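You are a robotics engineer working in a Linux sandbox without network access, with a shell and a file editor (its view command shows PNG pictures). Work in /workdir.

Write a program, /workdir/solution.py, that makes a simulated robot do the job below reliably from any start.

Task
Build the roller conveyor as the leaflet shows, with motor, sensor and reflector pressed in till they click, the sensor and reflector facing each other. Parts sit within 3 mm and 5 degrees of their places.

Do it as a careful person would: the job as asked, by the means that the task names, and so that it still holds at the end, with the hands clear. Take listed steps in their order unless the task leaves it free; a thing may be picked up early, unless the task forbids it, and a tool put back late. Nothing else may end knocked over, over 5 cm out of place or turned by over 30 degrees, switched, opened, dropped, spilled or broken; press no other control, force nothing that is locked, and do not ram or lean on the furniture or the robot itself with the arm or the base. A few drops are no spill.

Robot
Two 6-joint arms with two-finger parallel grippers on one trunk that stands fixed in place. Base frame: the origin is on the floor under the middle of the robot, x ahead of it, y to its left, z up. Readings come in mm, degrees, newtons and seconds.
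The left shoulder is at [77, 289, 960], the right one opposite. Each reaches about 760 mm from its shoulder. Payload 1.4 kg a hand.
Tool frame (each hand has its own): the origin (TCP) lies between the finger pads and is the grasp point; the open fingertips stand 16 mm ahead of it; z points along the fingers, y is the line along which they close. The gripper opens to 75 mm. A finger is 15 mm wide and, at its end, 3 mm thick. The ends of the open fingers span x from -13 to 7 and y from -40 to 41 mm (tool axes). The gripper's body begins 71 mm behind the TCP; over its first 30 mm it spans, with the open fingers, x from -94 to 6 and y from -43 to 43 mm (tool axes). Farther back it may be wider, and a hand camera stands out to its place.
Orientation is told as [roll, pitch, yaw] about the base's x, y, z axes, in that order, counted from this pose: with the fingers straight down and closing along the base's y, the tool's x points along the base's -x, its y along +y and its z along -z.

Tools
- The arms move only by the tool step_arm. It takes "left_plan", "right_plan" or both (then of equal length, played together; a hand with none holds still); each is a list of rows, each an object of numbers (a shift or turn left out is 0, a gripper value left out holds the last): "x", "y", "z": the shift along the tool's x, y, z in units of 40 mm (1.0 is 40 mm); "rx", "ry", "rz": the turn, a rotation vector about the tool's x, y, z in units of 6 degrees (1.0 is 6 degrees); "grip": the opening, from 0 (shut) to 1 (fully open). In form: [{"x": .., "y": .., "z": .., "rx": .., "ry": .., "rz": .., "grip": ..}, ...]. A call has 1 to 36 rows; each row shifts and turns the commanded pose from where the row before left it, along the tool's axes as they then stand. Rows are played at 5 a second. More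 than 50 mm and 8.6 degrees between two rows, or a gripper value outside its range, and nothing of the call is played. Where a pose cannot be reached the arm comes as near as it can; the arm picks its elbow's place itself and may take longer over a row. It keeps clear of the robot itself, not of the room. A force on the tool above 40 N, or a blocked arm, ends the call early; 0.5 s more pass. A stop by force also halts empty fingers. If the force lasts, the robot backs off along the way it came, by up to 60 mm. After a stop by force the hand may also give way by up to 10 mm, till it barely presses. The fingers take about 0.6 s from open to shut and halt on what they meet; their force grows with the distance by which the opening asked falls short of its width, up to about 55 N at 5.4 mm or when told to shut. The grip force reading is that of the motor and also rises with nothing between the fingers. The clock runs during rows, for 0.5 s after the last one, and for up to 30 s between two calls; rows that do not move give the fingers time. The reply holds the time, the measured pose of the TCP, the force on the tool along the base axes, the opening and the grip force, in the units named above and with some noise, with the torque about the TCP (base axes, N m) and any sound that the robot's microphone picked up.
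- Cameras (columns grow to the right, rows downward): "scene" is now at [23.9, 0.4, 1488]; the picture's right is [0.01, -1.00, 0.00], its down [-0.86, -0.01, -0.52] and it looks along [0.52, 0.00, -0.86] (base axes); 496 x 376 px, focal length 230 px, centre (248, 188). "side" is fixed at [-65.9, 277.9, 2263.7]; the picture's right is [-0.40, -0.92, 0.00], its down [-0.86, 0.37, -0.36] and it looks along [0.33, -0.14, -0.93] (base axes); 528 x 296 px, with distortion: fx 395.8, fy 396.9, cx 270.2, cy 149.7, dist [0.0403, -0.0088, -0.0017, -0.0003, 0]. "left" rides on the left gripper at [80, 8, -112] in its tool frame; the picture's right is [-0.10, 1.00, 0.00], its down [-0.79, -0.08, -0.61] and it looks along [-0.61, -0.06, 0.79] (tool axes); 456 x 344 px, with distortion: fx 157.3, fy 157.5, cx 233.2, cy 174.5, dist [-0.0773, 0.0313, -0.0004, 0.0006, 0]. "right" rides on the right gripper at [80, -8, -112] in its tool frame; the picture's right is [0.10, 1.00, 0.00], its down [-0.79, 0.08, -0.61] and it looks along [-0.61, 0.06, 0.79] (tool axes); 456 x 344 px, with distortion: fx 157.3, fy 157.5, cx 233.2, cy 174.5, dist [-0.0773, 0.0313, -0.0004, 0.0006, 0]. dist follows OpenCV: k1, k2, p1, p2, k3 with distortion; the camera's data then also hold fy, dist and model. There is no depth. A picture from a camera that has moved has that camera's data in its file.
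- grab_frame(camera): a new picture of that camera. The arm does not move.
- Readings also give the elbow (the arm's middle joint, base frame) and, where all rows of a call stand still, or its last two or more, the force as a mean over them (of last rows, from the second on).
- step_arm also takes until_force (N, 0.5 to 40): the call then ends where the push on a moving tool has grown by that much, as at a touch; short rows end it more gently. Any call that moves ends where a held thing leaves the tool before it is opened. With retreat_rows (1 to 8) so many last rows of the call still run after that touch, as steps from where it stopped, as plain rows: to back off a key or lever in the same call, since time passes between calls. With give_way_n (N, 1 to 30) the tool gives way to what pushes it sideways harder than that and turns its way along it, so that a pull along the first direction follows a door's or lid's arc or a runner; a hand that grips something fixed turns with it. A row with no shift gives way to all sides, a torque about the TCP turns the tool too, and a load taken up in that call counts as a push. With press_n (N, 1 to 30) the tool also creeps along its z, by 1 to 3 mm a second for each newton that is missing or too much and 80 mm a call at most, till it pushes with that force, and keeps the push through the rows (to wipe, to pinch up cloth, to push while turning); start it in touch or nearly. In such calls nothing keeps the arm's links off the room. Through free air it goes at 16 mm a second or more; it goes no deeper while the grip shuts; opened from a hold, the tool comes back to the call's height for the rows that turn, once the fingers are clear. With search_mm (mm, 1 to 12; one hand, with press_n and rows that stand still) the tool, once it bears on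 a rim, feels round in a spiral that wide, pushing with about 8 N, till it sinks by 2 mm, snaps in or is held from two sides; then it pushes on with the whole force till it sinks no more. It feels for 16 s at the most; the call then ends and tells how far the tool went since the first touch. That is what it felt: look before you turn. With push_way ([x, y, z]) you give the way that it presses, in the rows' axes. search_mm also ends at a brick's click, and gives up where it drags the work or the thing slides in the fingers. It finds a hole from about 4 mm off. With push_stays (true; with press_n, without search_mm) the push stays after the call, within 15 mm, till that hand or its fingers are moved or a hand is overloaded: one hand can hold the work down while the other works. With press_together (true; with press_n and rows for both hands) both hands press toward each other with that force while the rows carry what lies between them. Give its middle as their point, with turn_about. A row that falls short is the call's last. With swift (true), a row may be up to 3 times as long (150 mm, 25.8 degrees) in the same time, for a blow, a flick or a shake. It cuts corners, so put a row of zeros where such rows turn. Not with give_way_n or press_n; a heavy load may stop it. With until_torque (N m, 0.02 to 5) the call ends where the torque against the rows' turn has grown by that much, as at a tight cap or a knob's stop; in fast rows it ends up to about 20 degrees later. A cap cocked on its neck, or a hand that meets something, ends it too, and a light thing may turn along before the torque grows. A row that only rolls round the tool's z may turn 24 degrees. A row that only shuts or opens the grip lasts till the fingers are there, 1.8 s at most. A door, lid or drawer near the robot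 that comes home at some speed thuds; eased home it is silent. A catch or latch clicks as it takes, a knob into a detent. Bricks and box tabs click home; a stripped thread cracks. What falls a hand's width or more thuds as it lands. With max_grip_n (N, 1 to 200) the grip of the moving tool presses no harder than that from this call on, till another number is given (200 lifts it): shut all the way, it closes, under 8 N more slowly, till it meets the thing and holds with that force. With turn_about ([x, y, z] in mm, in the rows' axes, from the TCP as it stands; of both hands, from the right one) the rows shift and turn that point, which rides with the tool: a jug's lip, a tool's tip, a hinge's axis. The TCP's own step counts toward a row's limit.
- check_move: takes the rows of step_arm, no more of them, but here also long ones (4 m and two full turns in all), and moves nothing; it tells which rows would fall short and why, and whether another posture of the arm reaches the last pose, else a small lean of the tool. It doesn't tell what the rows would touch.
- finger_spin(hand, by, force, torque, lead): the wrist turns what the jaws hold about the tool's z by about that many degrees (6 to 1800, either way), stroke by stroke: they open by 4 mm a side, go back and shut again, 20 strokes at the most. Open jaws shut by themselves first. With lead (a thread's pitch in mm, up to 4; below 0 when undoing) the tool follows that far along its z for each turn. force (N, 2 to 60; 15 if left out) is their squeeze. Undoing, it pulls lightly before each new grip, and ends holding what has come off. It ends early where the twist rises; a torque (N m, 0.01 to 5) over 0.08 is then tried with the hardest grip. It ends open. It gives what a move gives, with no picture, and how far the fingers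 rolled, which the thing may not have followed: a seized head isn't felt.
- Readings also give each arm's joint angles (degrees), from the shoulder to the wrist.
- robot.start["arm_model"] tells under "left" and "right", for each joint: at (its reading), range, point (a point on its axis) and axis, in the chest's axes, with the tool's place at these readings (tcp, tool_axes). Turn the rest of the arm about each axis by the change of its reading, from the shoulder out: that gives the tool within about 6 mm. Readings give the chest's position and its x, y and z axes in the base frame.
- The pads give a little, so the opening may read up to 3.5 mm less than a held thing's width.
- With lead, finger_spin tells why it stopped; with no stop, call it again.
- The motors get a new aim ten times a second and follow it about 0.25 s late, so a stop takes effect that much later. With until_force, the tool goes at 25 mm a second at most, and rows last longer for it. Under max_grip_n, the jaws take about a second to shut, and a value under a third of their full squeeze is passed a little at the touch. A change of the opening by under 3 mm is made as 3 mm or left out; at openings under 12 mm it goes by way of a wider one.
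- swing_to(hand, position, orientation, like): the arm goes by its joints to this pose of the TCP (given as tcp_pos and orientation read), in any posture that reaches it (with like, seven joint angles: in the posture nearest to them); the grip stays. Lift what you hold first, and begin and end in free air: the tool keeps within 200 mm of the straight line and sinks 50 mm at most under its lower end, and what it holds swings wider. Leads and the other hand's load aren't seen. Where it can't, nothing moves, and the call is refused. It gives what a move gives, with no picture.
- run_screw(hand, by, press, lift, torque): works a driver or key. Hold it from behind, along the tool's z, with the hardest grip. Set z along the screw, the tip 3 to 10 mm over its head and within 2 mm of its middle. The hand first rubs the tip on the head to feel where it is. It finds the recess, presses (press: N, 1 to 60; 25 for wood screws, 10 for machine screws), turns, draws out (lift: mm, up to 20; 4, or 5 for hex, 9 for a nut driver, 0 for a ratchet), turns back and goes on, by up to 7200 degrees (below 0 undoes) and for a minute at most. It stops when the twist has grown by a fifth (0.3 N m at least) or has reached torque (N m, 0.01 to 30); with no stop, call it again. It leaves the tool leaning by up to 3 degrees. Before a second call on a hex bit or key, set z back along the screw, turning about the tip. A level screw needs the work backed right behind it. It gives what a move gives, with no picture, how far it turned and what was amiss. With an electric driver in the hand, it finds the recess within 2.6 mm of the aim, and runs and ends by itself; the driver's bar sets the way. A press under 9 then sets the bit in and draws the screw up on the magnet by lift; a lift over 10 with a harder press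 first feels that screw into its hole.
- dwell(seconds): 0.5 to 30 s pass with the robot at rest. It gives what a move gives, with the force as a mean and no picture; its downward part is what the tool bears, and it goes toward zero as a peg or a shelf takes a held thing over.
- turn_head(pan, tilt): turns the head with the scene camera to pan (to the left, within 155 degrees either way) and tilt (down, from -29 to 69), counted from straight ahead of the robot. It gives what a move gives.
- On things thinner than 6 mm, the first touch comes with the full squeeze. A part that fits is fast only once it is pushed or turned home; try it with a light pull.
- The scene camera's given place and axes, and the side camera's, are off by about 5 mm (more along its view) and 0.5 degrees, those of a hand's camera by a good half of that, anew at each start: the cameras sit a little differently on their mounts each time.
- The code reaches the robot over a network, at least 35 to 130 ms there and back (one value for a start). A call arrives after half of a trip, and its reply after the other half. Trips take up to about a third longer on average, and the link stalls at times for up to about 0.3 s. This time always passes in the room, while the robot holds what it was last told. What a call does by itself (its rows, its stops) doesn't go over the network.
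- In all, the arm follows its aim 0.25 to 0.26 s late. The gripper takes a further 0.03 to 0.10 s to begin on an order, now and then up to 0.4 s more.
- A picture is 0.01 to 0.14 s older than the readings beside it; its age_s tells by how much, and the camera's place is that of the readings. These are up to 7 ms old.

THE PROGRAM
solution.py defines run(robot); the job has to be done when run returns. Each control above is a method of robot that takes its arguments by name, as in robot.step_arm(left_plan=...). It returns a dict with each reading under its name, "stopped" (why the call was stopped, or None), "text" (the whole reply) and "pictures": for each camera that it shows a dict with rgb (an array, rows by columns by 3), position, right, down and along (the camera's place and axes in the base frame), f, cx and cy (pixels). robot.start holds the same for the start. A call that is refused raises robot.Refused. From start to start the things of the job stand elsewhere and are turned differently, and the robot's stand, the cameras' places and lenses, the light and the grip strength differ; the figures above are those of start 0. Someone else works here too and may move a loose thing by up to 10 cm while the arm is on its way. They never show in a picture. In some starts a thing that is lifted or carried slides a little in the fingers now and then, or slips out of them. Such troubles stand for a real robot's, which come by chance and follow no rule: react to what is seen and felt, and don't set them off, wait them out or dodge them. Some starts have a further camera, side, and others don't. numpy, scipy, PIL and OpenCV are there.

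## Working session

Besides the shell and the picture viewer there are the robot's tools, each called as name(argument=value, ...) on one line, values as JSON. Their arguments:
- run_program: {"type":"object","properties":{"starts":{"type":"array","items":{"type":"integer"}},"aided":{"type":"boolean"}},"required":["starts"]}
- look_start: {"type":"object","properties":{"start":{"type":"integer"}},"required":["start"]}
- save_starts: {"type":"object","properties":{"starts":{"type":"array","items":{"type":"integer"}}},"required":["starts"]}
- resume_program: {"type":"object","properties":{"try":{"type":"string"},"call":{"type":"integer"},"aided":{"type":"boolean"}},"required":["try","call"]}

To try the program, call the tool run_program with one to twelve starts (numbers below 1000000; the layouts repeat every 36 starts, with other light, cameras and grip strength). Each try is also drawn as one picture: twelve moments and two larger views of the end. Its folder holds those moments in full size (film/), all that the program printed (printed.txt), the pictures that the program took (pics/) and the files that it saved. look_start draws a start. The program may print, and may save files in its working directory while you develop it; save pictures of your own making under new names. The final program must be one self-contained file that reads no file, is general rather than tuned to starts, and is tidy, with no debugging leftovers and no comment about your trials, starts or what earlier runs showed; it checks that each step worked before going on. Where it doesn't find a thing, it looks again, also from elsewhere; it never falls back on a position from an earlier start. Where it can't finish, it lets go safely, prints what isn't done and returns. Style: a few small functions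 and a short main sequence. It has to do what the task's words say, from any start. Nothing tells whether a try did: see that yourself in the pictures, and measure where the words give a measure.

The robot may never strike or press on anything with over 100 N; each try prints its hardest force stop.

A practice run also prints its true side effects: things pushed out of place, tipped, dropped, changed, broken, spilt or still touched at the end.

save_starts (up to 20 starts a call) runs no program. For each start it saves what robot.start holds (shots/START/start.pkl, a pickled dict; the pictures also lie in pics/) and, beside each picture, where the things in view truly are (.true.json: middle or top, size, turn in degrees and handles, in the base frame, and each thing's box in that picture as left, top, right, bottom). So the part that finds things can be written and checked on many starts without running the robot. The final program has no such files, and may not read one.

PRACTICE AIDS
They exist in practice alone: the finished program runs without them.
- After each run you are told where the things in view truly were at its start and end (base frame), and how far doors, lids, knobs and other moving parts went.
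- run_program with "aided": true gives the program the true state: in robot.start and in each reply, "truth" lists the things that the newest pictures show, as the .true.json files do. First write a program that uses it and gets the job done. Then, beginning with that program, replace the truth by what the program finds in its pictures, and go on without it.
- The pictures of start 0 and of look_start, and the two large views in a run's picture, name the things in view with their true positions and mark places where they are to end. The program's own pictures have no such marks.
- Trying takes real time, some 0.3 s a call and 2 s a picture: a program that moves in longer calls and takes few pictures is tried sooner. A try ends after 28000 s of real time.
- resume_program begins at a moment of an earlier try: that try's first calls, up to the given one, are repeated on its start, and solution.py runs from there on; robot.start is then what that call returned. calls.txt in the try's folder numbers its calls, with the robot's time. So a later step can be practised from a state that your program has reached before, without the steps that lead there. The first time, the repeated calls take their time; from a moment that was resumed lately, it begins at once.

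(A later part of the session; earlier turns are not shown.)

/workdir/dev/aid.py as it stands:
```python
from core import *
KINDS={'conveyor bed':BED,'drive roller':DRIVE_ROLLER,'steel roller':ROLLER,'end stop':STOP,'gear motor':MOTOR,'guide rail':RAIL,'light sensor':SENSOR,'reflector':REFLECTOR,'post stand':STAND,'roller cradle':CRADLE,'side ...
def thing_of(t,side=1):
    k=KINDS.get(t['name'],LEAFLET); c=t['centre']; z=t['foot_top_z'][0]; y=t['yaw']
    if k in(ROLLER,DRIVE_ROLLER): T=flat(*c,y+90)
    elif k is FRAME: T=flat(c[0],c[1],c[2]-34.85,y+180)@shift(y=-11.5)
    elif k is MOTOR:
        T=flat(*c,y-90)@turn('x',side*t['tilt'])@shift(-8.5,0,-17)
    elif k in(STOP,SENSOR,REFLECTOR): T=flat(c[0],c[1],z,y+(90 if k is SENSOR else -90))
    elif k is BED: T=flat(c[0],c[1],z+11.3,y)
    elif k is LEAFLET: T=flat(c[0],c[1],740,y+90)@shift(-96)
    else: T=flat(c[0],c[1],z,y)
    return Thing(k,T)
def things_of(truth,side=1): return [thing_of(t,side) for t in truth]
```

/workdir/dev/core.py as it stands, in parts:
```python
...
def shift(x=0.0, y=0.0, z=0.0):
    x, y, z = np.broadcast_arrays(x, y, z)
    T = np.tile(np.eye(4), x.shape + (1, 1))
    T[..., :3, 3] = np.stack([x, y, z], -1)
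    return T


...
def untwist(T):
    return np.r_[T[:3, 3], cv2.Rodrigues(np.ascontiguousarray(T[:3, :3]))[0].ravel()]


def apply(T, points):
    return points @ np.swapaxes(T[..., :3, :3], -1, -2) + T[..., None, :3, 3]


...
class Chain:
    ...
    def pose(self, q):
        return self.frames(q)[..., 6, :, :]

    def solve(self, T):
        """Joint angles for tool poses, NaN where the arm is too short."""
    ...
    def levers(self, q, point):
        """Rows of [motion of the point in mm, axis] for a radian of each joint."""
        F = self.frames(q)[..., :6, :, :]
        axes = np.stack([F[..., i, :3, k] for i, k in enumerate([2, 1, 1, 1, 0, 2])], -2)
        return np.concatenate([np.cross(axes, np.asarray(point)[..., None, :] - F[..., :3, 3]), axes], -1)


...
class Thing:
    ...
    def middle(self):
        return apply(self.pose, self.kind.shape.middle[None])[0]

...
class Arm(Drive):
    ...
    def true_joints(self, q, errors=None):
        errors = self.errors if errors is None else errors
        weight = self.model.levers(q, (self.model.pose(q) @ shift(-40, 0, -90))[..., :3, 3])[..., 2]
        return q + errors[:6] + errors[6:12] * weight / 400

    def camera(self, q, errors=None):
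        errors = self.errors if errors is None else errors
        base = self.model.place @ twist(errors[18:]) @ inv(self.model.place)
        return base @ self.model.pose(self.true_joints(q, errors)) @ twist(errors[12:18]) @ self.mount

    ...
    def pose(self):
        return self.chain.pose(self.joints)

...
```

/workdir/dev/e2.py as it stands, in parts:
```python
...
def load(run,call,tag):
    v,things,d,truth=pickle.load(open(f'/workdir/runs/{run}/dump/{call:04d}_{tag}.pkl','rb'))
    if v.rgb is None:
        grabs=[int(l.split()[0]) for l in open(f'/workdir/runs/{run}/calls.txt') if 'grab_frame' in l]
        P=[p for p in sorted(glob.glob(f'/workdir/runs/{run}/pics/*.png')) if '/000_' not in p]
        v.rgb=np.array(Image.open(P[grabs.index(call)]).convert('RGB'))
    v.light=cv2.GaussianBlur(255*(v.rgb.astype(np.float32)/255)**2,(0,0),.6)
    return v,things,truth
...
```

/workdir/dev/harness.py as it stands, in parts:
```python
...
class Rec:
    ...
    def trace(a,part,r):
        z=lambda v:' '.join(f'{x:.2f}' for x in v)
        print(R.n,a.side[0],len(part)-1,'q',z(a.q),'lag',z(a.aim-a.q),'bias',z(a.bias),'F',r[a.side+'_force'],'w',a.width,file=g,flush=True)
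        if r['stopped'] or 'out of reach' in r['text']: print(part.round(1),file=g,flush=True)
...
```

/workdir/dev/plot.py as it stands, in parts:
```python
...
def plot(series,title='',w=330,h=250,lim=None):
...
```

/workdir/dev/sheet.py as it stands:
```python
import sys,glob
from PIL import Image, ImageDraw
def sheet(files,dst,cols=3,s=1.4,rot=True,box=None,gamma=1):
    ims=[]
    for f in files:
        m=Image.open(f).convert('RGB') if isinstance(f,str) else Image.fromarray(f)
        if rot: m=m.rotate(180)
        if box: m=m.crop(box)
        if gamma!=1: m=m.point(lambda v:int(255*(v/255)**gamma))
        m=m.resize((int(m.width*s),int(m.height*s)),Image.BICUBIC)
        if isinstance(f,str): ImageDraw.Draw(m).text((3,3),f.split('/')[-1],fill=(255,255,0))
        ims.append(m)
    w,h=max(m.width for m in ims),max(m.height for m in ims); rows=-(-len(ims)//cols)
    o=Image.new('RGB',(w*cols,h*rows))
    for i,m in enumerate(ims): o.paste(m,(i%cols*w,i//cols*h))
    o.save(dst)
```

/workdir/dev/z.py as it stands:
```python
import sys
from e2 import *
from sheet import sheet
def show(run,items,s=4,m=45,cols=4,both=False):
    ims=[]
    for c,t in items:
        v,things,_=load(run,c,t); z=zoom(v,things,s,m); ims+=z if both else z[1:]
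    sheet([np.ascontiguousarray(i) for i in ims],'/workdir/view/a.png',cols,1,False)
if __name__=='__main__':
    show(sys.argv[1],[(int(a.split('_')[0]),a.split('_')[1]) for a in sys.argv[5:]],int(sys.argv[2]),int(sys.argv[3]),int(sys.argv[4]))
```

```bash
cd /workdir; cat > dev/st1.py <<'E'
import sys,glob,re,numpy as np,collections
for d in sorted(sum((glob.glob(f'/workdir/runs/{a}*') for a in sys.argv[1:]),[])):
    D=collections.OrderedDict(); cur=None
    for l in open(d+'/notes.txt'):
        p=l.split()
        if p[2]=='STEP': cur=p[3]+p[-1][:4]
        if p[2]=='bed' and 'err' in l:
            D.setdefault(cur,[]).append([float(x) for x in l.split('err')[1].strip(' []\n').split()])
    print(d.split('/')[-1],' | '.join(f"{k} n{len(v)} {np.round(np.median(v,0),1)} sd {np.round(np.std(v,0),1)}" for k,v in D.items()).replace('  ',' ').replace('|','\n   '))
E
python dev/st1.py 022; cat dev/e2.py; cat dev/draw.py
```

```text
022_start0 
022_start14 0moto n3 [-0.7 1.1 0.2] sd [0.4 0.3 0.1] 
    1fram n23 [1.5 1.3 1.5] sd [0.7 1. 1.5] 
    2fram n13 [-0.8 0.8 3. ] sd [1.1 1.1 1.5]
022_start24 0moto n3 [0. 0.7 1. ] sd [0.2 0.1 0.3] 
    1fram n19 [1.1 0.5 2.1] sd [0.4 0.4 2.6] 
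    2fram n5 [-0.7 0.3 1.5] sd [0.3 0.3 0.6] 
    3roll n4 [0.5 0.6 1.2] sd [0.1 0.5 0.1] 
    4roll n4 [ 0.7 0.9 -0. ] sd [0.3 0.4 0.5] 
    5roll n25 [0.5 1.5 2.6] sd [0.7 0.8 1.2] 
    6roll n14 [-0.3 0.2 1.2] sd [0.3 0.5 0.4] 
    7roll n4 [-0.3 0.3 0.8] sd [1. 0.4 1.7]
022_start3 0moto n8 [-1.4 0.2 0.8] sd [0.2 0.4 0.5] 
    1fram n7 [-0.9 -0.9 1.5] sd [0.4 0.4 0.9] 
    2fram n7 [-1.1 -0.8 1.4] sd [0.3 0.4 2.8] 
    3roll n53 [ 0. -0.6 2.1] sd [0.4 0.4 0.4] 
    4roll n4 [ 1.1 -0.7 0.3] sd [0.3 0.3 0.4] 
    5roll n4 [-0.8 -0.8 0.8] sd [0.4 0.5 0.5] 
    6roll n102 [-1.8 0.  0.9] sd [0.7 0.7 1.1]
022_start5 0moto n106 [ 1.1 -2.3 -1.8] sd [0.5 1.1 1. ]
022_start7 0moto n5 [-1. -2.3 -2.6] sd [0.4 0.4 1.2] 
    1fram n3 [-0.5 -0.1 0.7] sd [0.5 0.3 1.2] 
    2fram n36 [ 0.7 -0.3 3.7] sd [0.3 0.3 1.2] 
    3roll n5 [ 0. -0.4 1.7] sd [0.4 0.6 0.5] 
    4roll n4 [-0.4 -0.6 0.6] sd [0.7 1.1 1.2] 
    5roll n42 [-0.1 0.7 0.8] sd [0.3 0.6 0.4] 
    6roll n33 [-0.1 0.5 0.8] sd [0.4 0.7 0.5] 
    7roll n4 [-0.2 0.7 0.7] sd [0.2 0.6 0.8] 
    8rail n3 [-0.2 -0.1 1.2] sd [0.2 0.4 0.2] 
    9rail n4 [0.2 0. 2.5] sd [0.2 0.4 0.6]
from harness import *
from PIL import Image
import glob
def load(run,call,tag):
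    v,things,d,truth=pickle.load(open(f'/workdir/runs/{run}/dump/{call:04d}_{tag}.pkl','rb'))
    if v.rgb is None:
        grabs=[int(l.split()[0]) for l in open(f'/workdir/runs/{run}/calls.txt') if 'grab_frame' in l]
        P=[p for p in sorted(glob.glob(f'/workdir/runs/{run}/pics/*.png')) if '/000_' not in p]
        v.rgb=np.array(Image.open(P[grabs.index(call)]).convert('RGB'))
    v.light=cv2.GaussianBlur(255*(v.rgb.astype(np.float32)/255)**2,(0,0),.6)
    return v,things,truth
def zoom(v,things,s=8,m=25,group=None):
    uv=v.pixels(apply(things[0].pose,things[0].kind.shape.corners)); lo=np.maximum(uv.min(0)-m,0).astype(int)*s; hi=(uv.max(0)+m).astype(int)*s
    return [draw(v,g,s=s,crop=False)[lo[1]:hi[1],lo[0]:hi[0]][::-1,::-1] for g in ([],things)]
if __name__=='__main__':
    from sheet import sheet
    ims=[]
    for r,c in (('017_start14',118),('017_start24',67)):
        v,t,_=load(r,c,'bed'); ims+=zoom(v,t,s=7,m=18)
    sheet([np.ascontiguousarray(i) for i in ims],'/workdir/view/a.png',2,1,False)
from core import *
def draw(view,group,others=(),s=3,crop=True,gamma=.7,m=10,edges=None):
    im=cv2.resize((255*(view.rgb/255)**gamma).astype(np.uint8),None,fx=s,fy=s,interpolation=cv2.INTER_CUBIC); U=[]
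    for t in group:
        e=visible_edges(view,[t],[o for o in list(group)+list(others) if o is not t])
        if not len(e.points): continue
        M=match(view,e,np.eye(4),t.pose,1); uv=view.pixels(e.points); U.append(uv)
        tr=M.weights/np.maximum(M.weights.max(),1e-9)
        for p,k,sz in zip(uv,M.weights,e.sizes):
            c=np.round((p+.5)*s-.5).astype(int)
            im[c[1]:c[1]+2,c[0]:c[0]+2]=(0,255,0) if k>.2*sz else (255,0,255)
    if crop and U:
        U=np.concatenate(U); lo=np.maximum(U.min(0)-m,0)*s; hi=(U.max(0)+m)*s
        im=im[int(lo[1]):int(hi[1]),int(lo[0]):int(hi[0])]
    return np.ascontiguousarray(im)
```

```bash
cd /workdir/dev; python -c "
from z import *
show('022_start5',[(96,'bed'),(96,'side'),(99,'bed'),(99,'side'),(113,'bed'),(113,'side')],5,28,4,True)"; sed -n '/^94 /,/^117 /p' ../runs/022_start5/notes.txt | grep -E "load|view|watch" | cut -c1-120; grep -E "load|watch|close|gripped" ../runs/022_start5/notes.txt | head -24 | tail -14
```

```text
96 252s view 0.78 256.93 [-0.3 2.7 0.1 -0.1 -0.0 -0.0]
96 252s view 0.75 303.44 [-2.7 -2.1 -0.8 0.1 0.1 -0.3]
96 252s load 0.70 93.91 [1.3 0.1 -3.7 -0.2 -3.1 -0.3] 27.60
99 256s view 0.65 216.34 [0.5 0.9 0.5 0.1 -0.3 -0.3]
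99 256s view 0.78 280.86 [-2.6 -2.2 -0.6 0.1 0.0 -0.4]
99 256s load 0.65 91.95 [-1.0 0.1 3.9 -0.0 2.5 0.0] 27.30
113 272s view 0.78 188.11 [1.5 2.3 1.3 0.1 -0.3 -0.2]
113 272s view 0.75 272.25 [-2.3 -1.9 -0.9 0.2 0.1 -0.3]
113 272s load 0.67 83.90 [-0.5 0.3 0.6 -0.1 -0.1 -0.2] 27.30
117 275s view 0.81 204.71 [1.5 1.1 2.6 0.0 -0.3 -0.3]
88 228s close 0 0.72 260.57 [-0.5 0.3 1.5 0.3 0.2 -0.4]
89 230s gripped 27.60 28 [0.0 -0.7 0.3 0.3 0.1 -0.5]
91 233s load 0.82 67.78 [-1.0 0.0 -0.2 0.2 -0.5 0.0] 27.60
93 244s watch 4.32 321.70 99.13
96 252s load 0.70 93.91 [1.3 0.1 -3.7 -0.2 -3.1 -0.3] 27.60
99 256s load 0.65 91.95 [-1.0 0.1 3.9 -0.0 2.5 0.0] 27.30
113 272s load 0.67 83.90 [-0.5 0.3 0.6 -0.1 -0.1 -0.2] 27.30
117 275s load 0.63 97.88 [0.4 0.2 -0.5 -0.1 0.0 -0.3] 27.30
126 285s load 0.66 97.18 [0.8 -0.1 -2.1 -0.1 -1.5 -0.2] 27.30
141 303s load 0.71 98.32 [-0.3 0.0 1.6 -0.0 1.5 -0.1] 27.30
153 317s load 0.70 94.06 [-0.0 0.1 0.3 -0.1 0.4 0.0] 27.30
167 334s load 0.69 98.79 [0.1 -0.0 -0.0 -0.1 0.3 -0.1] 27.30
179 348s load 0.71 95.52 [0.1 0.0 -0.5 -0.1 -0.5 -0.1] 27.30
188 359s load 0.71 95.90 [-0.6 0.2 1.1 -0.1 0.4 -0.1] 27.30
```

View /workdir/view/a.png

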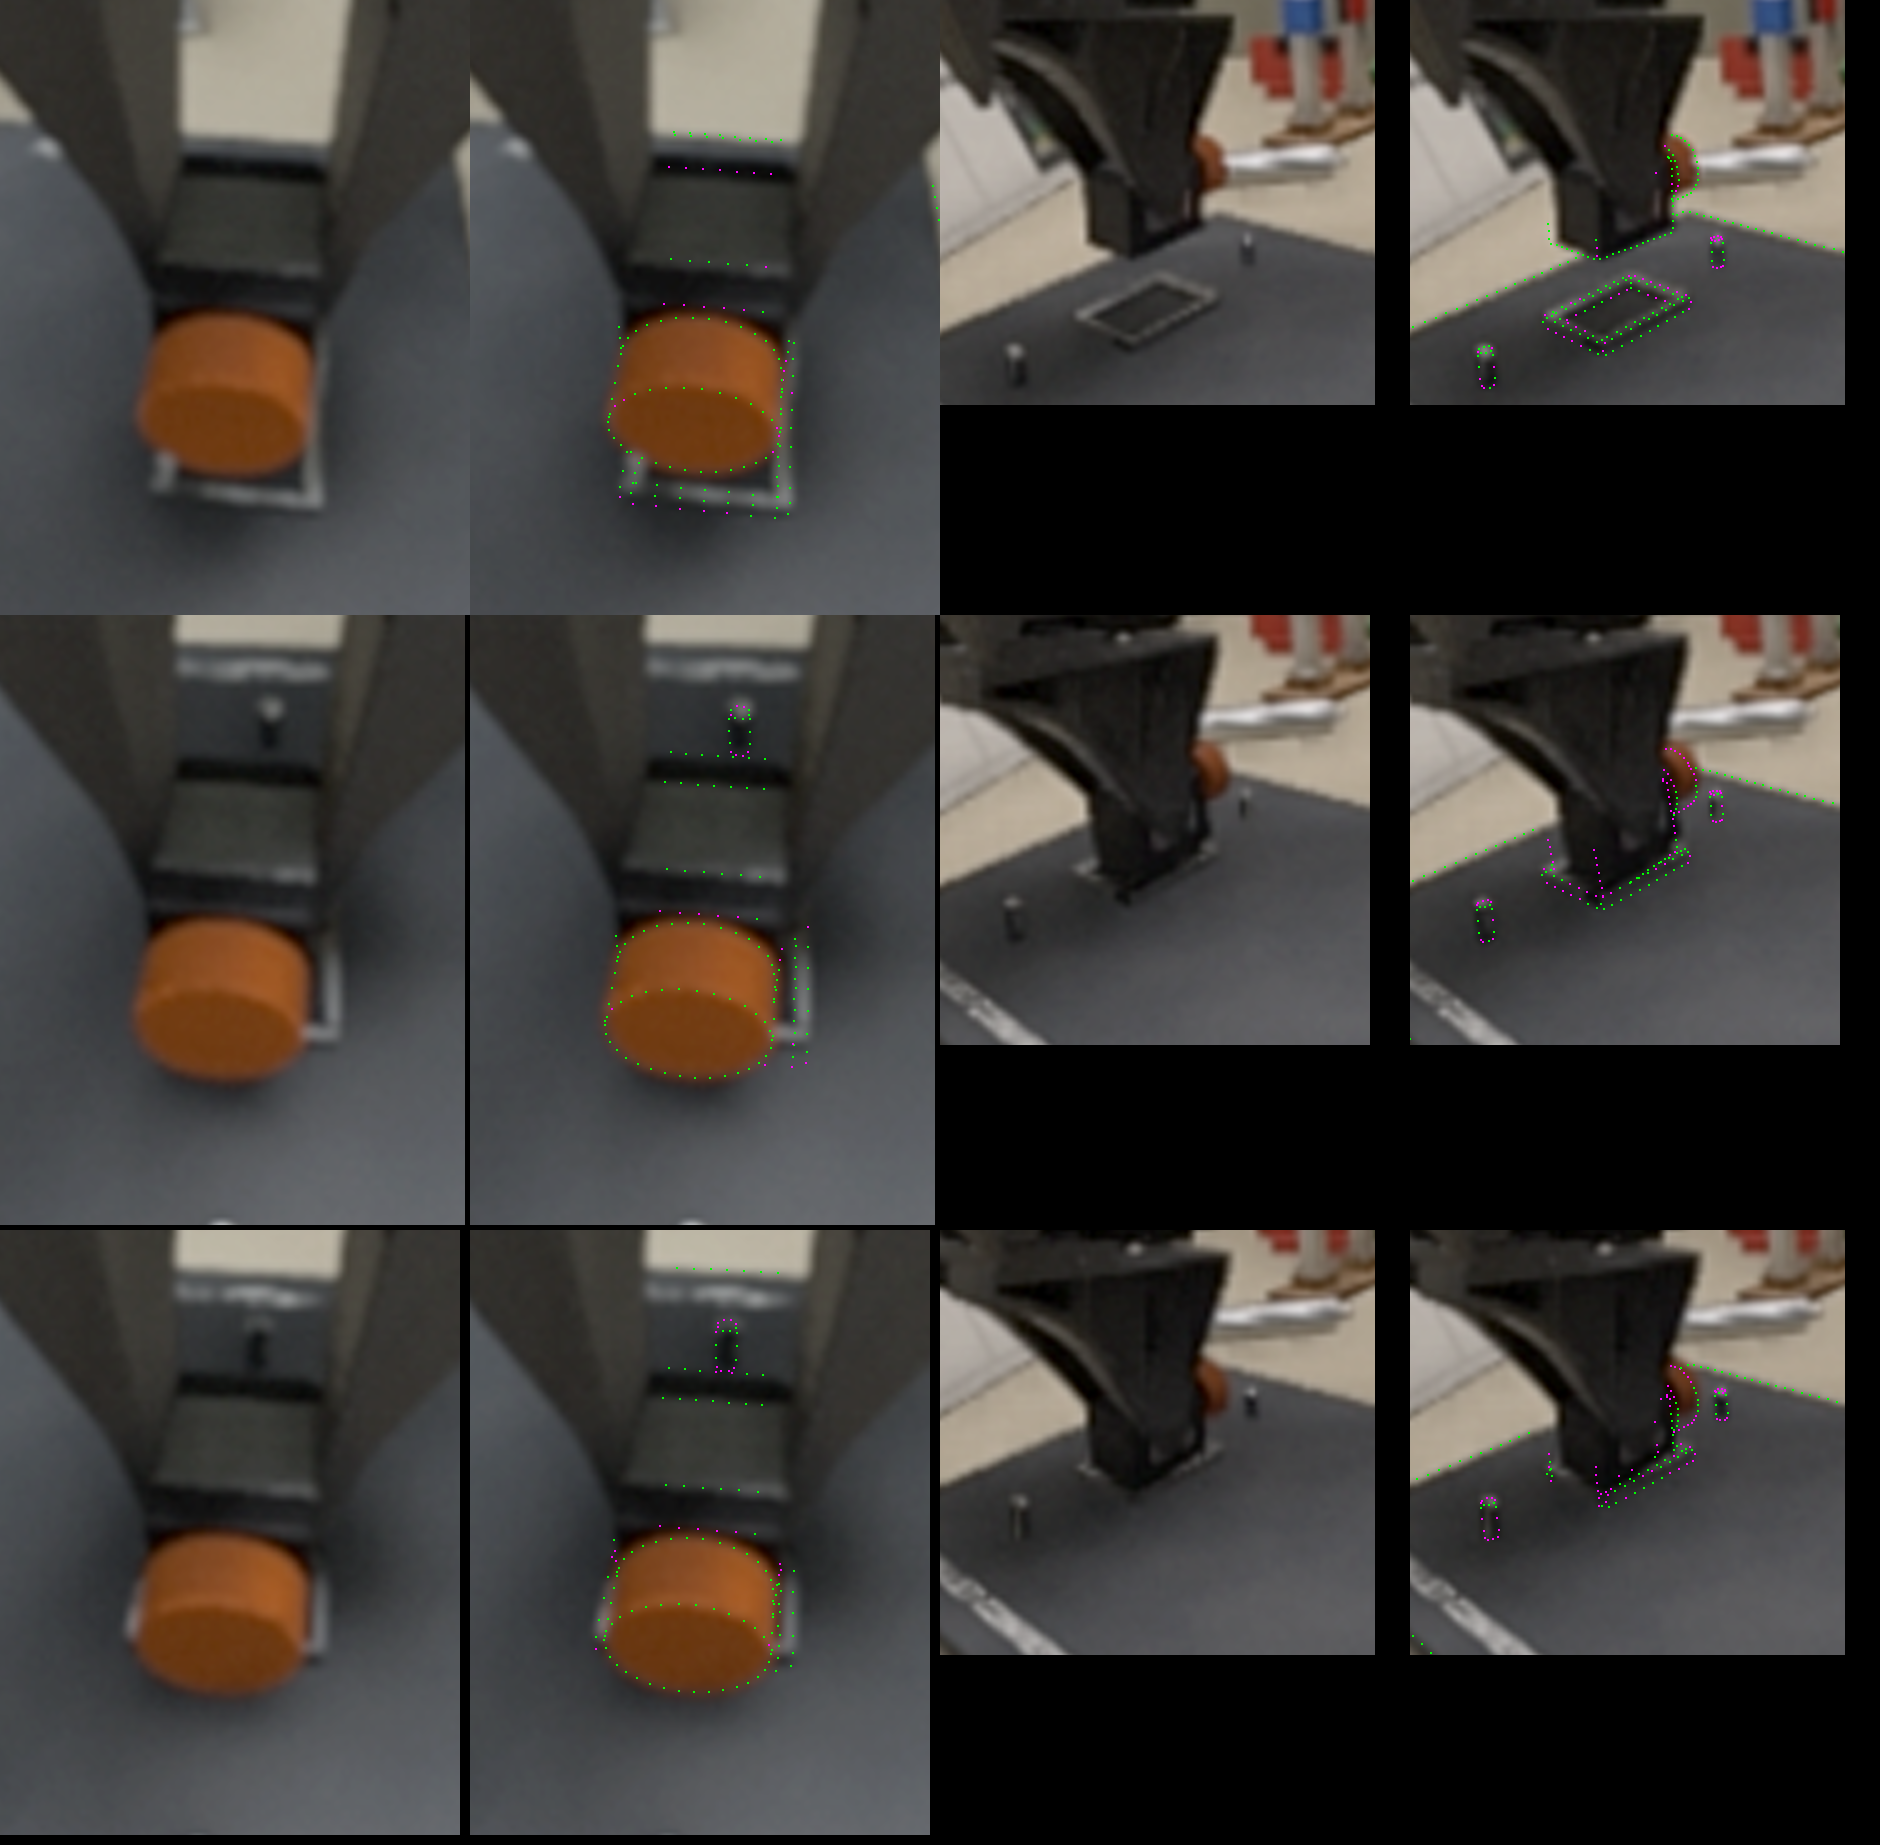

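```bash
cd /workdir/dev; cat > dr.py <<'E'
from harness import *
import glob,re
out=[]
for run in ('022_start24','022_start14','022_start3','022_start5','022_start7'):
    d=f'/workdir/runs/{run}'; cell=pickle.load(open(d+'/step0.pkl','rb'))[0]
    L=[l.split() for l in open(d+'/notes.txt')]; side={int(l.split()[0]):l.split()[1] for l in open(d+'/trace.txt') if l[0].isdigit()}
    prev=None; last=None
    for p in L:
        if p[2] in('watch','STEP'): prev=None
        if p[2] in('dipped',): prev=None
        if p[2]=='bed':
            n=int(p[0]); v,things,_,truth=pickle.load(open(f'{d}/dump/{n:04d}_bed.pkl','rb'))
            arm=min(cell.arms,key=lambda a:norm(a.camera(v.q)[:3,3]-v.pose[:3,3]))
            part=things[0]; tp=min((t for t in things_of(truth) if t.kind is part.kind),key=lambda t:norm(t.middle-part.middle))
            cam=arm.camera(v.q); loc=apply(inv(v.pose),part.middle[None])
            if prev is not None:
                dr=apply(cam,prev[1])[0]-apply(prev[0],prev[1])[0]; dt=tp.middle-prev[2]; dv=part.middle-prev[3]
                out.append(np.r_[dr-dt,dv-dt]); 
                if len(out)%2: print(run[4:],n,part.kind.name,dt.round(0),(dr-dt).round(1),(dv-dt).round(1))
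            prev=cam,loc,tp.middle,part.middle
out=np.array(out); print(len(out),out.mean(0).round(2),out.std(0).round(2),np.median(np.abs(out),0).round(2))
E
python dr.py
```

```text
start24 65 motor [ -2.   3. -16.] [ 0.2 -2.9  0.2] [ 0.3 -0.5  0.4]
start24 206 side frame [ -5.   0. -19.] [-0.5 -0.9 -0.7] [-0.2  0.   0.4]
start24 264 side frame [ -7.   2. -16.] [0.4 0.1 0.5] [0.9 0.5 0.5]
start24 384 drive roller [  0.  -2. -17.] [-1.  -2.2 -0.3] [-0.8 -0.3 -0.1]
start24 466 steel roller [ -1.   3. -17.] [-0.2  1.4 -0.1] [ 0.2 -0.4  0.7]
start24 530 steel roller [ 0.  0. 23.] [1.  1.2 2.7] [ 0.8  0.3 -0.3]
start24 633 steel roller [ 0.  0. 26.] [1.6 0.  2.5] [ 2.3 -0.1  0.2]
start24 835 steel roller [ -2.   0. -25.] [-1.2 -0.7  0.5] [-1.  -1.1  0.5]
start14 147 side frame [  2.  -3. -14.] [-0.1 -0.1 -0.4] [-0.4 -0.4 -0.5]
start14 223 side frame [4. 1. 2.] [-0.8 -0.9 -0.2] [ 0.3  0.8 -0.3]
start14 347 side frame [  2.  -1. -12.] [-6.3  0.6 -2.4] [-2.3  1.8  0.6]
start3 90 motor [ -0.  -2. -19.] [0.5 0.1 0.3] [0.2 0.2 0.3]
start3 133 motor [0. 0. 6.] [-0.6  0.2  0.9] [-0.2  0.4 -0. ]
start3 219 side frame [ -4.   3. -12.] [ 1.5  0.6 -0. ] [ 0.5 -0.7  0.5]
start3 338 drive roller [ -4.   1. -26.] [ 0.3 -0.2  0.8] [-0.6 -0.  -0. ]
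start3 526 drive roller [ 1.  1. 15.] [-0.4  1.2  2.3] [-1.1  1.4  0.1]
start3 663 drive roller [  0.   0. -11.] [-0.8  1.2 -0.3] [-0.   0.1  0.2]
start3 859 steel roller [  0.  -1. -18.] [-0.5  0.6 -0.2] [-0.1  0.2 -0.8]
start3 943 steel roller [ -2.   3. -15.] [-0.4  0.5 -0.1] [-0.2  0.7  0.1]
start3 1175 steel roller [  2.  -2. -18.] [-2.7  2.3 -0.2] [-1.3  0.2 -0.1]
start3 1466 steel roller [ -1.   2. -19.] [-0.1 -0.5  0. ] [-0.2  0.  -0.3]
start3 1766 steel roller [ -1.  -1. -19.] [-1.7  2.3  1. ] [-0.   1.   1.5]
start5 117 motor [ 0.  0. 10.] [-0.2 -1.7  1.1] [-0.5 -0.8  0.3]
start5 224 motor [ 2.  1. 11.] [-1.6  0.5  1.2] [-1.1 -0.6  1.1]
start5 263 motor [ -1.   1. -12.] [ 2.  -1.1  0.7] [ 0.3 -2.5  2.4]
start5 352 motor [-3. -2.  5.] [-1.2  0.8  1.2] [-1.   0.9 -0.4]
start5 392 motor [-1.  0.  9.] [-0.9 -0.1  1.4] [ 0.6  1.3 -0.5]
start5 427 motor [  0.   0. -18.] [ 0.8 -0.7 -0.1] [-0.  -1.3  1.4]
start5 503 motor [ 1.  0. 11.] [0.1 0.1 0.6] [-0.5 -0.6 -0.2]
start5 574 motor [-20. -19. -14.] [-1.7  0.4 -1.3] [-0.6  0.8 -0.2]
start5 629 motor [-2. -2.  7.] [ 1.  -1.2  2. ] [ 0.8 -0.1 -0.6]
start5 691 motor [-2. -2.  7.] [ 0.6 -0.5  1.8] [ 0.6 -0.2 -0.1]
start5 757 motor [-2. -2.  7.] [ 0.2 -0.3  1.7] [-0.3 -3.9  1.3]
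start5 800 motor [1. 0. 9.] [-1.3  0.8  0.9] [-0.7 -0.  -0.2]
start5 891 motor [0. 0. 9.] [ 0.3 -1.9  1.5] [ 0.1 -0.9 -0. ]
start5 942 motor [  1.   5. -12.] [ 2.  -1.9 -0.3] [ 0.1 -1.3  0.9]
start5 993 motor [-2. -1.  8.] [ 1.1 -2.2  0.4] [ 0.3 -0.9 -1.2]
start5 1054 motor [-2. -1.  8.] [ 0.5 -1.5 -0.3] [ 0.8 -1.  -2.1]
start7 91 motor [  2.   2. -14.] [-0.3 -1.8 -0.2] [-0.5 -0.7 -2. ]
start7 148 side frame [ -1.  -3. -15.] [0.  1.3 0.4] [-0.2  0.8 -0.4]
start7 223 side frame [0. 0. 9.] [-0.4  0.1  1.7] [ 0.1 -0.1  0.9]
start7 257 side frame [-2.  0. 17.] [ 0.2 -0.3  1. ] [0.9 0.5 0.3]
start7 345 side frame [ -1.   0. -12.] [-1.  -0.5 -0.2] [-0.9 -0.2 -0.4]
start7 373 side frame [ 0.  0. 16.] [-0.5 -0.1  0.7] [ 0.3 -0.3 -0.6]
start7 502 side frame [ -2.   1. -16.] [0.5 0.1 0.7] [0.2 0.2 1.1]
start7 590 steel roller [  4.   0. -10.] [ 0.2  0.5 -1.1] [ 0.4  0.7 -0.7]
start7 776 steel roller [ -2.   0. -22.] [ 3.  -2.7 -0. ] [ 0.9 -0.3 -0.6]
start7 1017 steel roller [-2.  3.  6.] [ 2.  -2.6 -2.6] [-0.1 -0.8  0.3]
start7 1155 steel roller [0. 1. 1.] [-2.1  1.7 -3.1] [0.3 0.9 0.6]
start7 1455 steel roller [  0.   1. -17.] [0.  0.  0.5] [-0.3  0.4  1.9]
start7 1526 guide rail [ -2.   2. -18.] [-0.1 -0.3 -0.4] [-0.  -0.5 -0.1]
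101 [-0.06 -0.23  0.39 -0.05 -0.11 -0.04] [1.26 1.18 1.18 0.71 1.08 0.98] [0.7  0.67 0.68 0.41 0.39 0.53]
```

```bash
cd /workdir/dev; cat > bl.py <<'E'
from harness import *
import glob,re,sys
from plot import *
R=[]
for run in ('022_start24','022_start14','022_start3','022_start5','022_start7'):
    d=f'/workdir/runs/{run}'; cell=pickle.load(open(d+'/step0.pkl','rb'))[0]
    L=[l.split() for l in open(d+'/notes.txt')]
    TR={'l':[],'r':[]}
    for l in open(d+'/trace.txt'):
        if l[0].isdigit():
            p=l.split(); TR[p[1]].append([int(p[0])]+[float(x) for x in p[4:10]+p[11:17]])
    TR={k:np.array(v) for k,v in TR.items()}; g=0
    for p in L:
        if p[2] in('watch',): g+=1
        if p[2]=='bed':
            n=int(p[0]); v,things,_,truth=pickle.load(open(f'{d}/dump/{n:04d}_bed.pkl','rb'))
            arm=min(cell.arms,key=lambda a:norm(a.camera(v.q)[:3,3]-v.pose[:3,3])); T=TR[arm.side[0]]; T=T[T[:,0]<=n]
            cam=arm.camera(v.q); pt=things[0].middle
            e=untwist(shift(*-pt)@v.pose@inv(cam)@shift(*pt)); J=arm.chain.levers(arm.true_joints(v.q),pt).T*np.pi/180
            h=things[0].pose[2,3]
            R.append(dict(run=run,g=g,n=n,side=arm.side,e=e,J=J,q=v.q,hist=T[-12:],name=things[0].kind.name,h=h))
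pickle.dump(R,open('bl.pkl','wb')); print(len(R))
E
python bl.py; cat plot.py; cat > bl2.py <<'E'
import pickle,numpy as np
np.set_printoptions(precision=2,suppress=True,linewidth=200)
R=pickle.load(open('bl.pkl','rb'))
import sys
for r in R:
    if r['run']==sys.argv[1] and int(sys.argv[2])<=r['n']<=int(sys.argv[3]):
        print(r['n'],r['side'][0],r['name'][:7],f"{r['h']:.0f}",'dq',np.linalg.solve(r['J'],r['e']),'lag',r['hist'][-1,7:],'last',r['hist'][-1,1:7]-r['hist'][-2,1:7])
E
python bl2.py 022_start24 0 420; python bl2.py 022_start7 760 900
```

```text
547
import numpy as np,cv2
COL=[(200,0,0),(0,140,0),(0,0,220),(200,120,0),(160,0,160),(0,150,150)]
def plot(series,title='',w=330,h=250,lim=None):
    im=np.full((h,w,3),255,np.uint8); X=np.concatenate([np.asarray(s[0],float) for s in series]); Y=np.concatenate([np.asarray(s[1],float) for s in series])
    x0,x1,y0,y1=lim or (X.min(),X.max()+1e-9,Y.min(),Y.max()+1e-9)
    f=lambda x,y:(int(10+(x-x0)/(x1-x0)*(w-20)),int(h-10-(y-y0)/(y1-y0)*(h-35)))
    cv2.line(im,f(x0,0),f(x1,0),(200,200,200)); cv2.line(im,f(0,y0),f(0,y1),(200,200,200)); cv2.rectangle(im,(0,0),(w-1,h-1),(0,0,0))
    for k,s in enumerate(series):
        p=[f(*a) for a in zip(s[0],s[1])]
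        for a in p: cv2.circle(im,a,2,COL[k%6],-1)
        if len(s)>2: cv2.polylines(im,[np.array(p)],False,COL[k%6])
    cv2.putText(im,f'{title} x[{x0:.2g},{x1:.3g}] y[{y0:.2g},{y1:.3g}]',(4,14),0,.4,(0,0,0))
    return im
62 l motor 777 dq [-0.18  0.01 -0.18  0.12  0.41 -0.14] lag [ 0.16  0.93  0.31 -1.37 -0.14 -0.42] last [ 28.77 -35.34  65.73 -39.05 -15.01 -27.2 ]
65 l motor 762 dq [ 0.27  0.01 -0.23  0.14  0.12 -0.23] lag [-0.41  1.17 -0.39 -0.74  0.76 -0.45] last [-0.68  3.3  -2.2   1.97  1.85 -0.31]
78 l motor 753 dq [-0.13  0.02 -0.06  0.05  0.65 -0.32] lag [-0.12 -0.43  0.82 -0.88 -1.61  0.93] last [ 0.49 -0.81  2.34 -3.34 -0.44  0.05]
102 l side fr 786 dq [-0.09  1.51 -2.44  1.79  0.09 -0.15] lag [ 0.04 -1.44 -1.06 -0.52 -0.24 -0.79] last [ -8.43   9.64   3.79  -8.35  -3.95 -27.39]
105 l side fr 780 dq [-0.2   1.52 -2.94  2.24  0.16 -0.13] lag [ 0.28  1.42 -0.32 -1.97 -0.62 -0.72] last [-1.   -1.41  4.58 -3.77  2.05 -0.07]
120 l side fr 770 dq [-0.03  1.73 -2.93  2.04 -0.12 -0.17] lag [-0.04 -1.21 -2.42  1.52  1.42  0.07] last [ 0.04 -0.22 -0.25  1.01  0.66  0.02]
131 l side fr 770 dq [-0.03  1.48 -2.41  1.68  0.17 -0.25] lag [ 0.05 -1.38 -2.75  1.33 -0.1  -0.25] last [ 0.   -0.29 -1.02  2.25  0.01 -0.05]
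139 l side fr 773 dq [-0.07  1.66 -2.74  1.86  0.14 -0.2 ] lag [ 0.08 -1.4  -2.49  1.05 -0.11 -0.18] last [-0.02 -0.29 -1.64  2.25  0.   -0.05]
147 l side fr 777 dq [ 0.1   1.79 -3.    2.04  0.11 -0.21] lag [-0.08 -1.28 -2.22  0.73  0.13  0.06] last [ 0.05 -0.44 -2.03  2.58 -0.04 -0.08]
161 l side fr 770 dq [-0.05  1.58 -2.5   1.72  0.07 -0.19] lag [ 0.04 -1.92 -2.9   1.45 -0.04 -0.22] last [-0.03 -0.12 -1.05  1.7   0.04  0.  ]
175 l side fr 772 dq [ 0.02  1.79 -2.93  2.01  0.05 -0.21] lag [-0.07 -1.86 -3.08  1.55  0.09  0.  ] last [ 0.03 -0.21 -1.23  1.45  0.   -0.03]
189 l side fr 773 dq [ 0.03  1.68 -2.7   1.85  0.08 -0.2 ] lag [-0.   -1.49 -3.04  1.52  0.06 -0.03] last [-0.01 -0.48 -1.19  1.95 -0.06 -0.06]
203 l side fr 784 dq [ 0.05  1.65 -2.77  1.9   0.09 -0.19] lag [-0.06 -0.95 -1.7   0.51 -0.01 -0.03] last [ 0.05 -0.6  -3.29  3.22 -0.02 -0.05]
206 l side fr 765 dq [ 0.18  1.21 -2.14  1.68  0.05 -0.29] lag [-0.38  0.18 -0.42 -1.01  0.65  0.42] last [-0.44 -2.97 10.27 -8.01  0.57  0.3 ]
220 l side fr 770 dq [ 0.04  1.5  -2.34  1.58 -0.02 -0.23] lag [-0.01 -1.45 -2.76  1.02  0.07 -0.  ] last [-0.04 -0.37 -0.58  1.05 -0.04 -0.08]
234 l side fr 771 dq [-0.04  1.77 -2.86  1.99  0.1  -0.2 ] lag [-0.06 -1.71 -2.83  1.19  0.05 -0.15] last [ 0.02 -0.12 -1.27  1.7  -0.02  0.  ]
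242 l side fr 760 dq [-0.13  1.39 -2.86  2.03  0.19 -0.18] lag [-0.    1.99 -1.06  1.23 -0.07  0.01] last [-0.1  -0.09  0.3  -0.01  0.04  0.04]
246 l side fr 775 dq [-0.05  1.63 -2.61  1.81  0.07 -0.21] lag [-0.14 -1.99 -2.19  0.69  0.17 -0.02] last [ 0.05 -0.39 -2.99  3.69 -0.01 -0.02]
261 l side fr 780 dq [-0.19  1.11 -1.94  1.48  0.13 -0.14] lag [ 0.36  0.24 -1.14 -0.03 -0.67 -0.64] last [  0.26  -0.34  13.91 -12.44  -0.92  -0.73]
264 l side fr 765 dq [-0.11  1.2  -2.15  1.7   0.05 -0.31] lag [ 0.2  -0.09 -0.14 -1.48  0.37  0.51] last [ 0.37 -0.18  4.03 -2.79 -0.45  0.04]
278 l side fr 776 dq [ 0.13  1.51 -2.51  1.72  0.06 -0.21] lag [-0.13 -1.44 -1.57  0.2   0.34  0.08] last [-0.03 -0.38 -1.93  2.3   0.    0.03]
285 l side fr 754 dq [ 0.06  1.11 -2.28  1.7   0.09 -0.2 ] lag [-0.06  2.   -0.36  1.22  0.75  0.14] last [-0.09  0.03  0.29 -0.29 -0.22 -0.01]
317 l side fr 785 dq [ 0.14  0.62 -1.36  1.11  0.28 -0.05] lag [-0.22  0.9  -0.22 -0.96 -1.36 -0.59] last [-0.03  2.38  4.14 -7.61  0.   -0.04]
320 l side fr 764 dq [ 0.15  0.61 -1.36  1.12  0.33 -0.09] lag [-0.34  0.95 -0.1  -1.03 -1.01 -0.1 ] last [-0.18  0.24  4.97 -4.07 -0.86  0.03]
334 l side fr 768 dq [ 0.09  0.83 -1.22  0.88  0.23 -0.06] lag [-0.14 -1.89 -2.26  0.99 -0.46  0.04] last [ 0.06 -0.64 -0.39  1.52 -0.04 -0.09]
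345 l side fr 772 dq [-0.05  0.98 -1.48  1.08  0.18 -0.04] lag [ 0.08 -1.76 -2.47  1.11 -0.85 -0.13] last [ 0.   -0.89 -0.37  1.26 -0.01 -0.01]
358 l side fr 752 dq [-0.08  0.4  -1.06  0.74  0.35  0.06] lag [ 0.03  1.43 -0.5   0.93  0.17 -0.02] last [ 0.18 -0.01  0.15 -0.08  0.08 -0.09]
381 l drive r 844 dq [-0.16 -0.3   0.07  0.06  0.33  0.11] lag [ 0.28  1.79 -0.41 -0.08 -1.03  0.53] last [ 54.08  17.3  -40.02  22.65 -17.35  42.48]
384 l drive r 827 dq [ 0.1  -0.37  0.16 -0.    0.39  0.13] lag [ 0.02  1.85 -0.57  0.04 -1.07  0.43] last [-0.19  0.7   3.11 -3.69 -0.58  0.74]
390 l drive r 815 dq [-0.13 -0.48  0.35 -0.15  0.38  0.18] lag [ 0.13  1.59 -0.69  0.28 -0.46  0.06] last [ 0.02  1.62  0.08 -0.04  0.03 -0.14]
399 l drive r 797 dq [-0.04 -0.55  0.45 -0.13  0.06  0.15] lag [ 0.08  2.17  0.3  -0.64  1.6  -0.62] last [ 0.08  0.02  0.16 -0.23 -0.31 -0.19]
773 r steel r 846 dq [-0.01  1.69 -3.8   2.79 -0.38 -0.1 ] lag [-0.02  1.33 -0.75 -0.96 -0.53  0.72] last [ 0.33  2.77  4.93 -5.64 -0.62  0.  ]
776 r steel r 824 dq [ 0.31  1.51 -3.46  2.71 -0.62 -0.14] lag [-0.37  0.83 -0.98 -0.82  0.56  0.49] last [-0.3  -0.06  5.53 -5.7   0.49  0.29]
787 r steel r 832 dq [ 0.05  1.63 -3.25  2.33 -0.49 -0.09] lag [-0.16 -1.69 -1.47  0.09  0.11 -0.05] last [ 0.01 -0.13 -1.16  0.86 -0.08  0.08]
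797 r steel r 832 dq [ 0.09  1.73 -3.52  2.59 -0.52 -0.06] lag [-0.11 -1.83 -1.14 -0.07  0.13  0.05] last [-0.04 -0.15 -1.56  1.57  0.   -0.02]
806 r steel r 826 dq [ 0.07  1.68 -3.34  2.48 -0.53 -0.06] lag [-0.18 -1.91 -2.11  0.79  0.22  0.13] last [ 0.04 -0.12 -0.1   0.29 -0.08  0.03]
814 r steel r 828 dq [ 0.03  1.64 -3.25  2.47 -0.49 -0.04] lag [-0.17 -1.86 -2.17  0.95  0.27  0.18] last [ 0.02 -0.23 -0.3   0.47 -0.09 -0.02]
827 r steel r 831 dq [ 0.07  1.74 -3.47  2.58 -0.56 -0.08] lag [-0.13 -1.76 -2.3   0.74  0.23  0.2 ] last [-0.02 -0.27 -0.11  0.08 -0.05 -0.03]
836 r steel r 834 dq [ 0.08  1.66 -3.35  2.56 -0.48 -0.08] lag [-0.11 -1.5  -2.14  0.13  0.15  0.15] last [-0.04 -0.66 -0.29  0.19  0.03  0.02]
850 r steel r 829 dq [-0.01  1.58 -3.15  2.35 -0.41 -0.07] lag [-0.12 -1.74 -2.2   0.57  0.06  0.14] last [-0.03 -0.15 -0.23  0.58  0.05  0.  ]
858 r steel r 836 dq [ 0.01  1.58 -3.12  2.31 -0.35 -0.11] lag [-0.1  -1.24 -2.24  0.36 -0.17  0.13] last [-0.05 -0.75 -0.19  0.18  0.04  0.03]
869 r steel r 832 dq [ 0.03  1.62 -3.3   2.44 -0.48 -0.1 ] lag [-0.17 -1.51 -1.6  -0.05  0.1   0.15] last [ 0.02 -0.17 -0.96  1.32 -0.04  0.04]
877 r steel r 834 dq [ 0.01  1.67 -3.41  2.56 -0.43 -0.06] lag [-0.13 -1.2  -2.13  0.82 -0.03  0.13] last [-0.03 -0.83 -0.82  1.14 -0.01  0.06]
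891 r steel r 829 dq [ 0.13  1.64 -3.31  2.49 -0.51 -0.14] lag [-0.15 -1.37 -1.98  0.03  0.09  0.37] last [ 0.   -0.18 -0.6   1.22 -0.07 -0.04]
```

```bash
cd /workdir/dev; cat > bl3.py <<'E'
import pickle,numpy as np,itertools
np.set_printoptions(precision=2,suppress=True,linewidth=200)
R=pickle.load(open('bl.pkl','rb'))
from plot import plot
from sheet import sheet
def play(h,j,b):
    q=h[:,1+j]; x=q[0]
    for v in q[1:]: x=np.clip(x,v-b,v+b)
    return x-q[-1]
W=np.r_[1,1,1,[1/np.radians(.15)]*3]/np.r_[.6,.6,.6,1,1,1]
ims=[]
for run in sorted({r['run'] for r in R}):
  for side in ('left','right'):
    S=[r for r in R if r['run']==run and r['side']==side and np.abs(r['hist'][-1,7:]).max()<3.5 and r['hist'][-1,8]>-9]
    if len(S)<15: continue
    G={}
    for r in S: G.setdefault(r['g'],[]).append(r)
    def cost(f):
        c=0;n=0
        for g in G.values():
            if len(g)<2: continue
            e=np.array([(r['e']-r['J']@f(r))*W for r in g]); e-=np.median(e,0); c+=np.log1p(e**2).sum(); n+=len(g)
        return c/n
    print(run,side,len(S),'base',round(cost(lambda r:np.zeros(6)),2))
    for j in range(6):
        a=[(round(cost(lambda r:np.eye(6)[j]*play(r['hist'],j,b)),2),b) for b in (.05,.1,.15,.2,.25,.3,.4)]
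        k=[(round(cost(lambda r:-np.eye(6)[j]*r['hist'][-1,7+j]*b),2),b) for b in (.03,.06,.1,.2,.3,.45,.6,.8,1)]
        print('   J',j+1,'play',min(a),'flex',min(k))
    d={id(r):np.linalg.solve(r['J'],r['e']) for r in S}
    for j in (0,4):
        y=[d[id(r)][j]-np.mean([d[id(x)][j] for x in G[r['g']]]) for r in S]
        ims.append(plot([([r['hist'][-1,7+j] for r in S],y)],f'{run[4:]}{side[0]} J{j+1} lag'))
        ims.append(plot([([play(r['hist'],j,.2) for r in S],y)],f'J{j+1} play'))
sheet(ims,'/workdir/view/a.png',4,1,False)
E
python bl3.py
```

```text
022_start14 left 36 base 4.28
   J 1 play (np.float64(3.77), 0.1) flex (np.float64(4.13), 0.3)
   J 2 play (np.float64(4.53), 0.05) flex (np.float64(4.21), 0.03)
   J 3 play (np.float64(4.29), 0.05) flex (np.float64(4.23), 0.03)
   J 4 play (np.float64(4.36), 0.05) flex (np.float64(4.32), 0.03)
   J 5 play (np.float64(4.31), 0.05) flex (np.float64(4.27), 0.03)
   J 6 play (np.float64(4.29), 0.05) flex (np.float64(4.29), 0.03)
022_start24 left 60 base 2.51
   J 1 play (np.float64(2.19), 0.15) flex (np.float64(2.04), 0.6)
   J 2 play (np.float64(2.11), 0.1) flex (np.float64(1.81), 0.06)
   J 3 play (np.float64(2.41), 0.05) flex (np.float64(2.32), 0.06)
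   J 4 play (np.float64(2.72), 0.05) flex (np.float64(2.52), 0.03)
   J 5 play (np.float64(2.53), 0.05) flex (np.float64(2.44), 0.06)
   J 6 play (np.float64(2.53), 0.05) flex (np.float64(2.51), 0.03)
022_start24 right 18 base 2.28
   J 1 play (np.float64(1.76), 0.1) flex (np.float64(1.93), 0.45)
   J 2 play (np.float64(1.84), 0.1) flex (np.float64(1.37), 0.06)
   J 3 play (np.float64(2.25), 0.05) flex (np.float64(1.61), 0.2)
   J 4 play (np.float64(2.49), 0.05) flex (np.float64(2.22), 0.06)
   J 5 play (np.float64(2.34), 0.05) flex (np.float64(2.28), 0.03)
   J 6 play (np.float64(2.28), 0.05) flex (np.float64(2.23), 0.1)
022_start3 left 26 base 2.63
   J 1 play (np.float64(2.52), 0.1) flex (np.float64(2.12), 0.45)
   J 2 play (np.float64(2.34), 0.05) flex (np.float64(2.13), 0.06)
   J 3 play (np.float64(2.69), 0.05) flex (np.float64(2.53), 0.06)
   J 4 play (np.float64(2.67), 0.05) flex (np.float64(2.67), 0.03)
   J 5 play (np.float64(2.68), 0.05) flex (np.float64(2.61), 0.03)
   J 6 play (np.float64(2.63), 0.05) flex (np.float64(2.61), 0.06)
022_start3 right 159 base 2.48
   J 1 play (np.float64(1.94), 0.15) flex (np.float64(2.13), 0.45)
   J 2 play (np.float64(1.97), 0.1) flex (np.float64(1.69), 0.06)
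   J 3 play (np.float64(2.08), 0.1) flex (np.float64(2.16), 0.1)
   J 4 play (np.float64(2.73), 0.05) flex (np.float64(2.58), 0.03)
   J 5 play (np.float64(2.51), 0.05) flex (np.float64(2.49), 0.03)
   J 6 play (np.float64(2.52), 0.05) flex (np.float64(2.49), 0.03)
022_start5 right 83 base 4.3
   J 1 play (np.float64(4.3), 0.05) flex (np.float64(3.99), 0.45)
   J 2 play (np.float64(4.12), 0.1) flex (np.float64(3.86), 0.06)
   J 3 play (np.float64(4.22), 0.05) flex (np.float64(4.21), 0.03)
   J 4 play (np.float64(4.35), 0.05) flex (np.float64(4.32), 0.03)
   J 5 play (np.float64(4.3), 0.1) flex (np.float64(3.95), 0.2)
   J 6 play (np.float64(4.31), 0.05) flex (np.float64(4.31), 0.03)
022_start7 left 64 base 1.81
   J 1 play (np.float64(1.41), 0.15) flex (np.float64(1.42), 0.45)
   J 2 play (np.float64(1.81), 0.05) flex (np.float64(1.69), 0.03)
   J 3 play (np.float64(1.93), 0.05) flex (np.float64(1.85), 0.03)
   J 4 play (np.float64(1.79), 0.05) flex (np.float64(1.69), 0.06)
   J 5 play (np.float64(1.78), 0.05) flex (np.float64(1.64), 0.2)
   J 6 play (np.float64(1.86), 0.05) flex (np.float64(1.81), 0.03)
022_start7 right 75 base 2.43
   J 1 play (np.float64(2.07), 0.1) flex (np.float64(2.04), 0.45)
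   J 2 play (np.float64(1.86), 0.1) flex (np.float64(1.71), 0.06)
   J 3 play (np.float64(2.32), 0.1) flex (np.float64(2.24), 0.1)
   J 4 play (np.float64(2.6), 0.05) flex (np.float64(2.49), 0.03)
   J 5 play (np.float64(2.47), 0.05) flex (np.float64(2.44), 0.03)
   J 6 play (np.float64(2.41), 0.05) flex (np.float64(2.4), 0.2)
```

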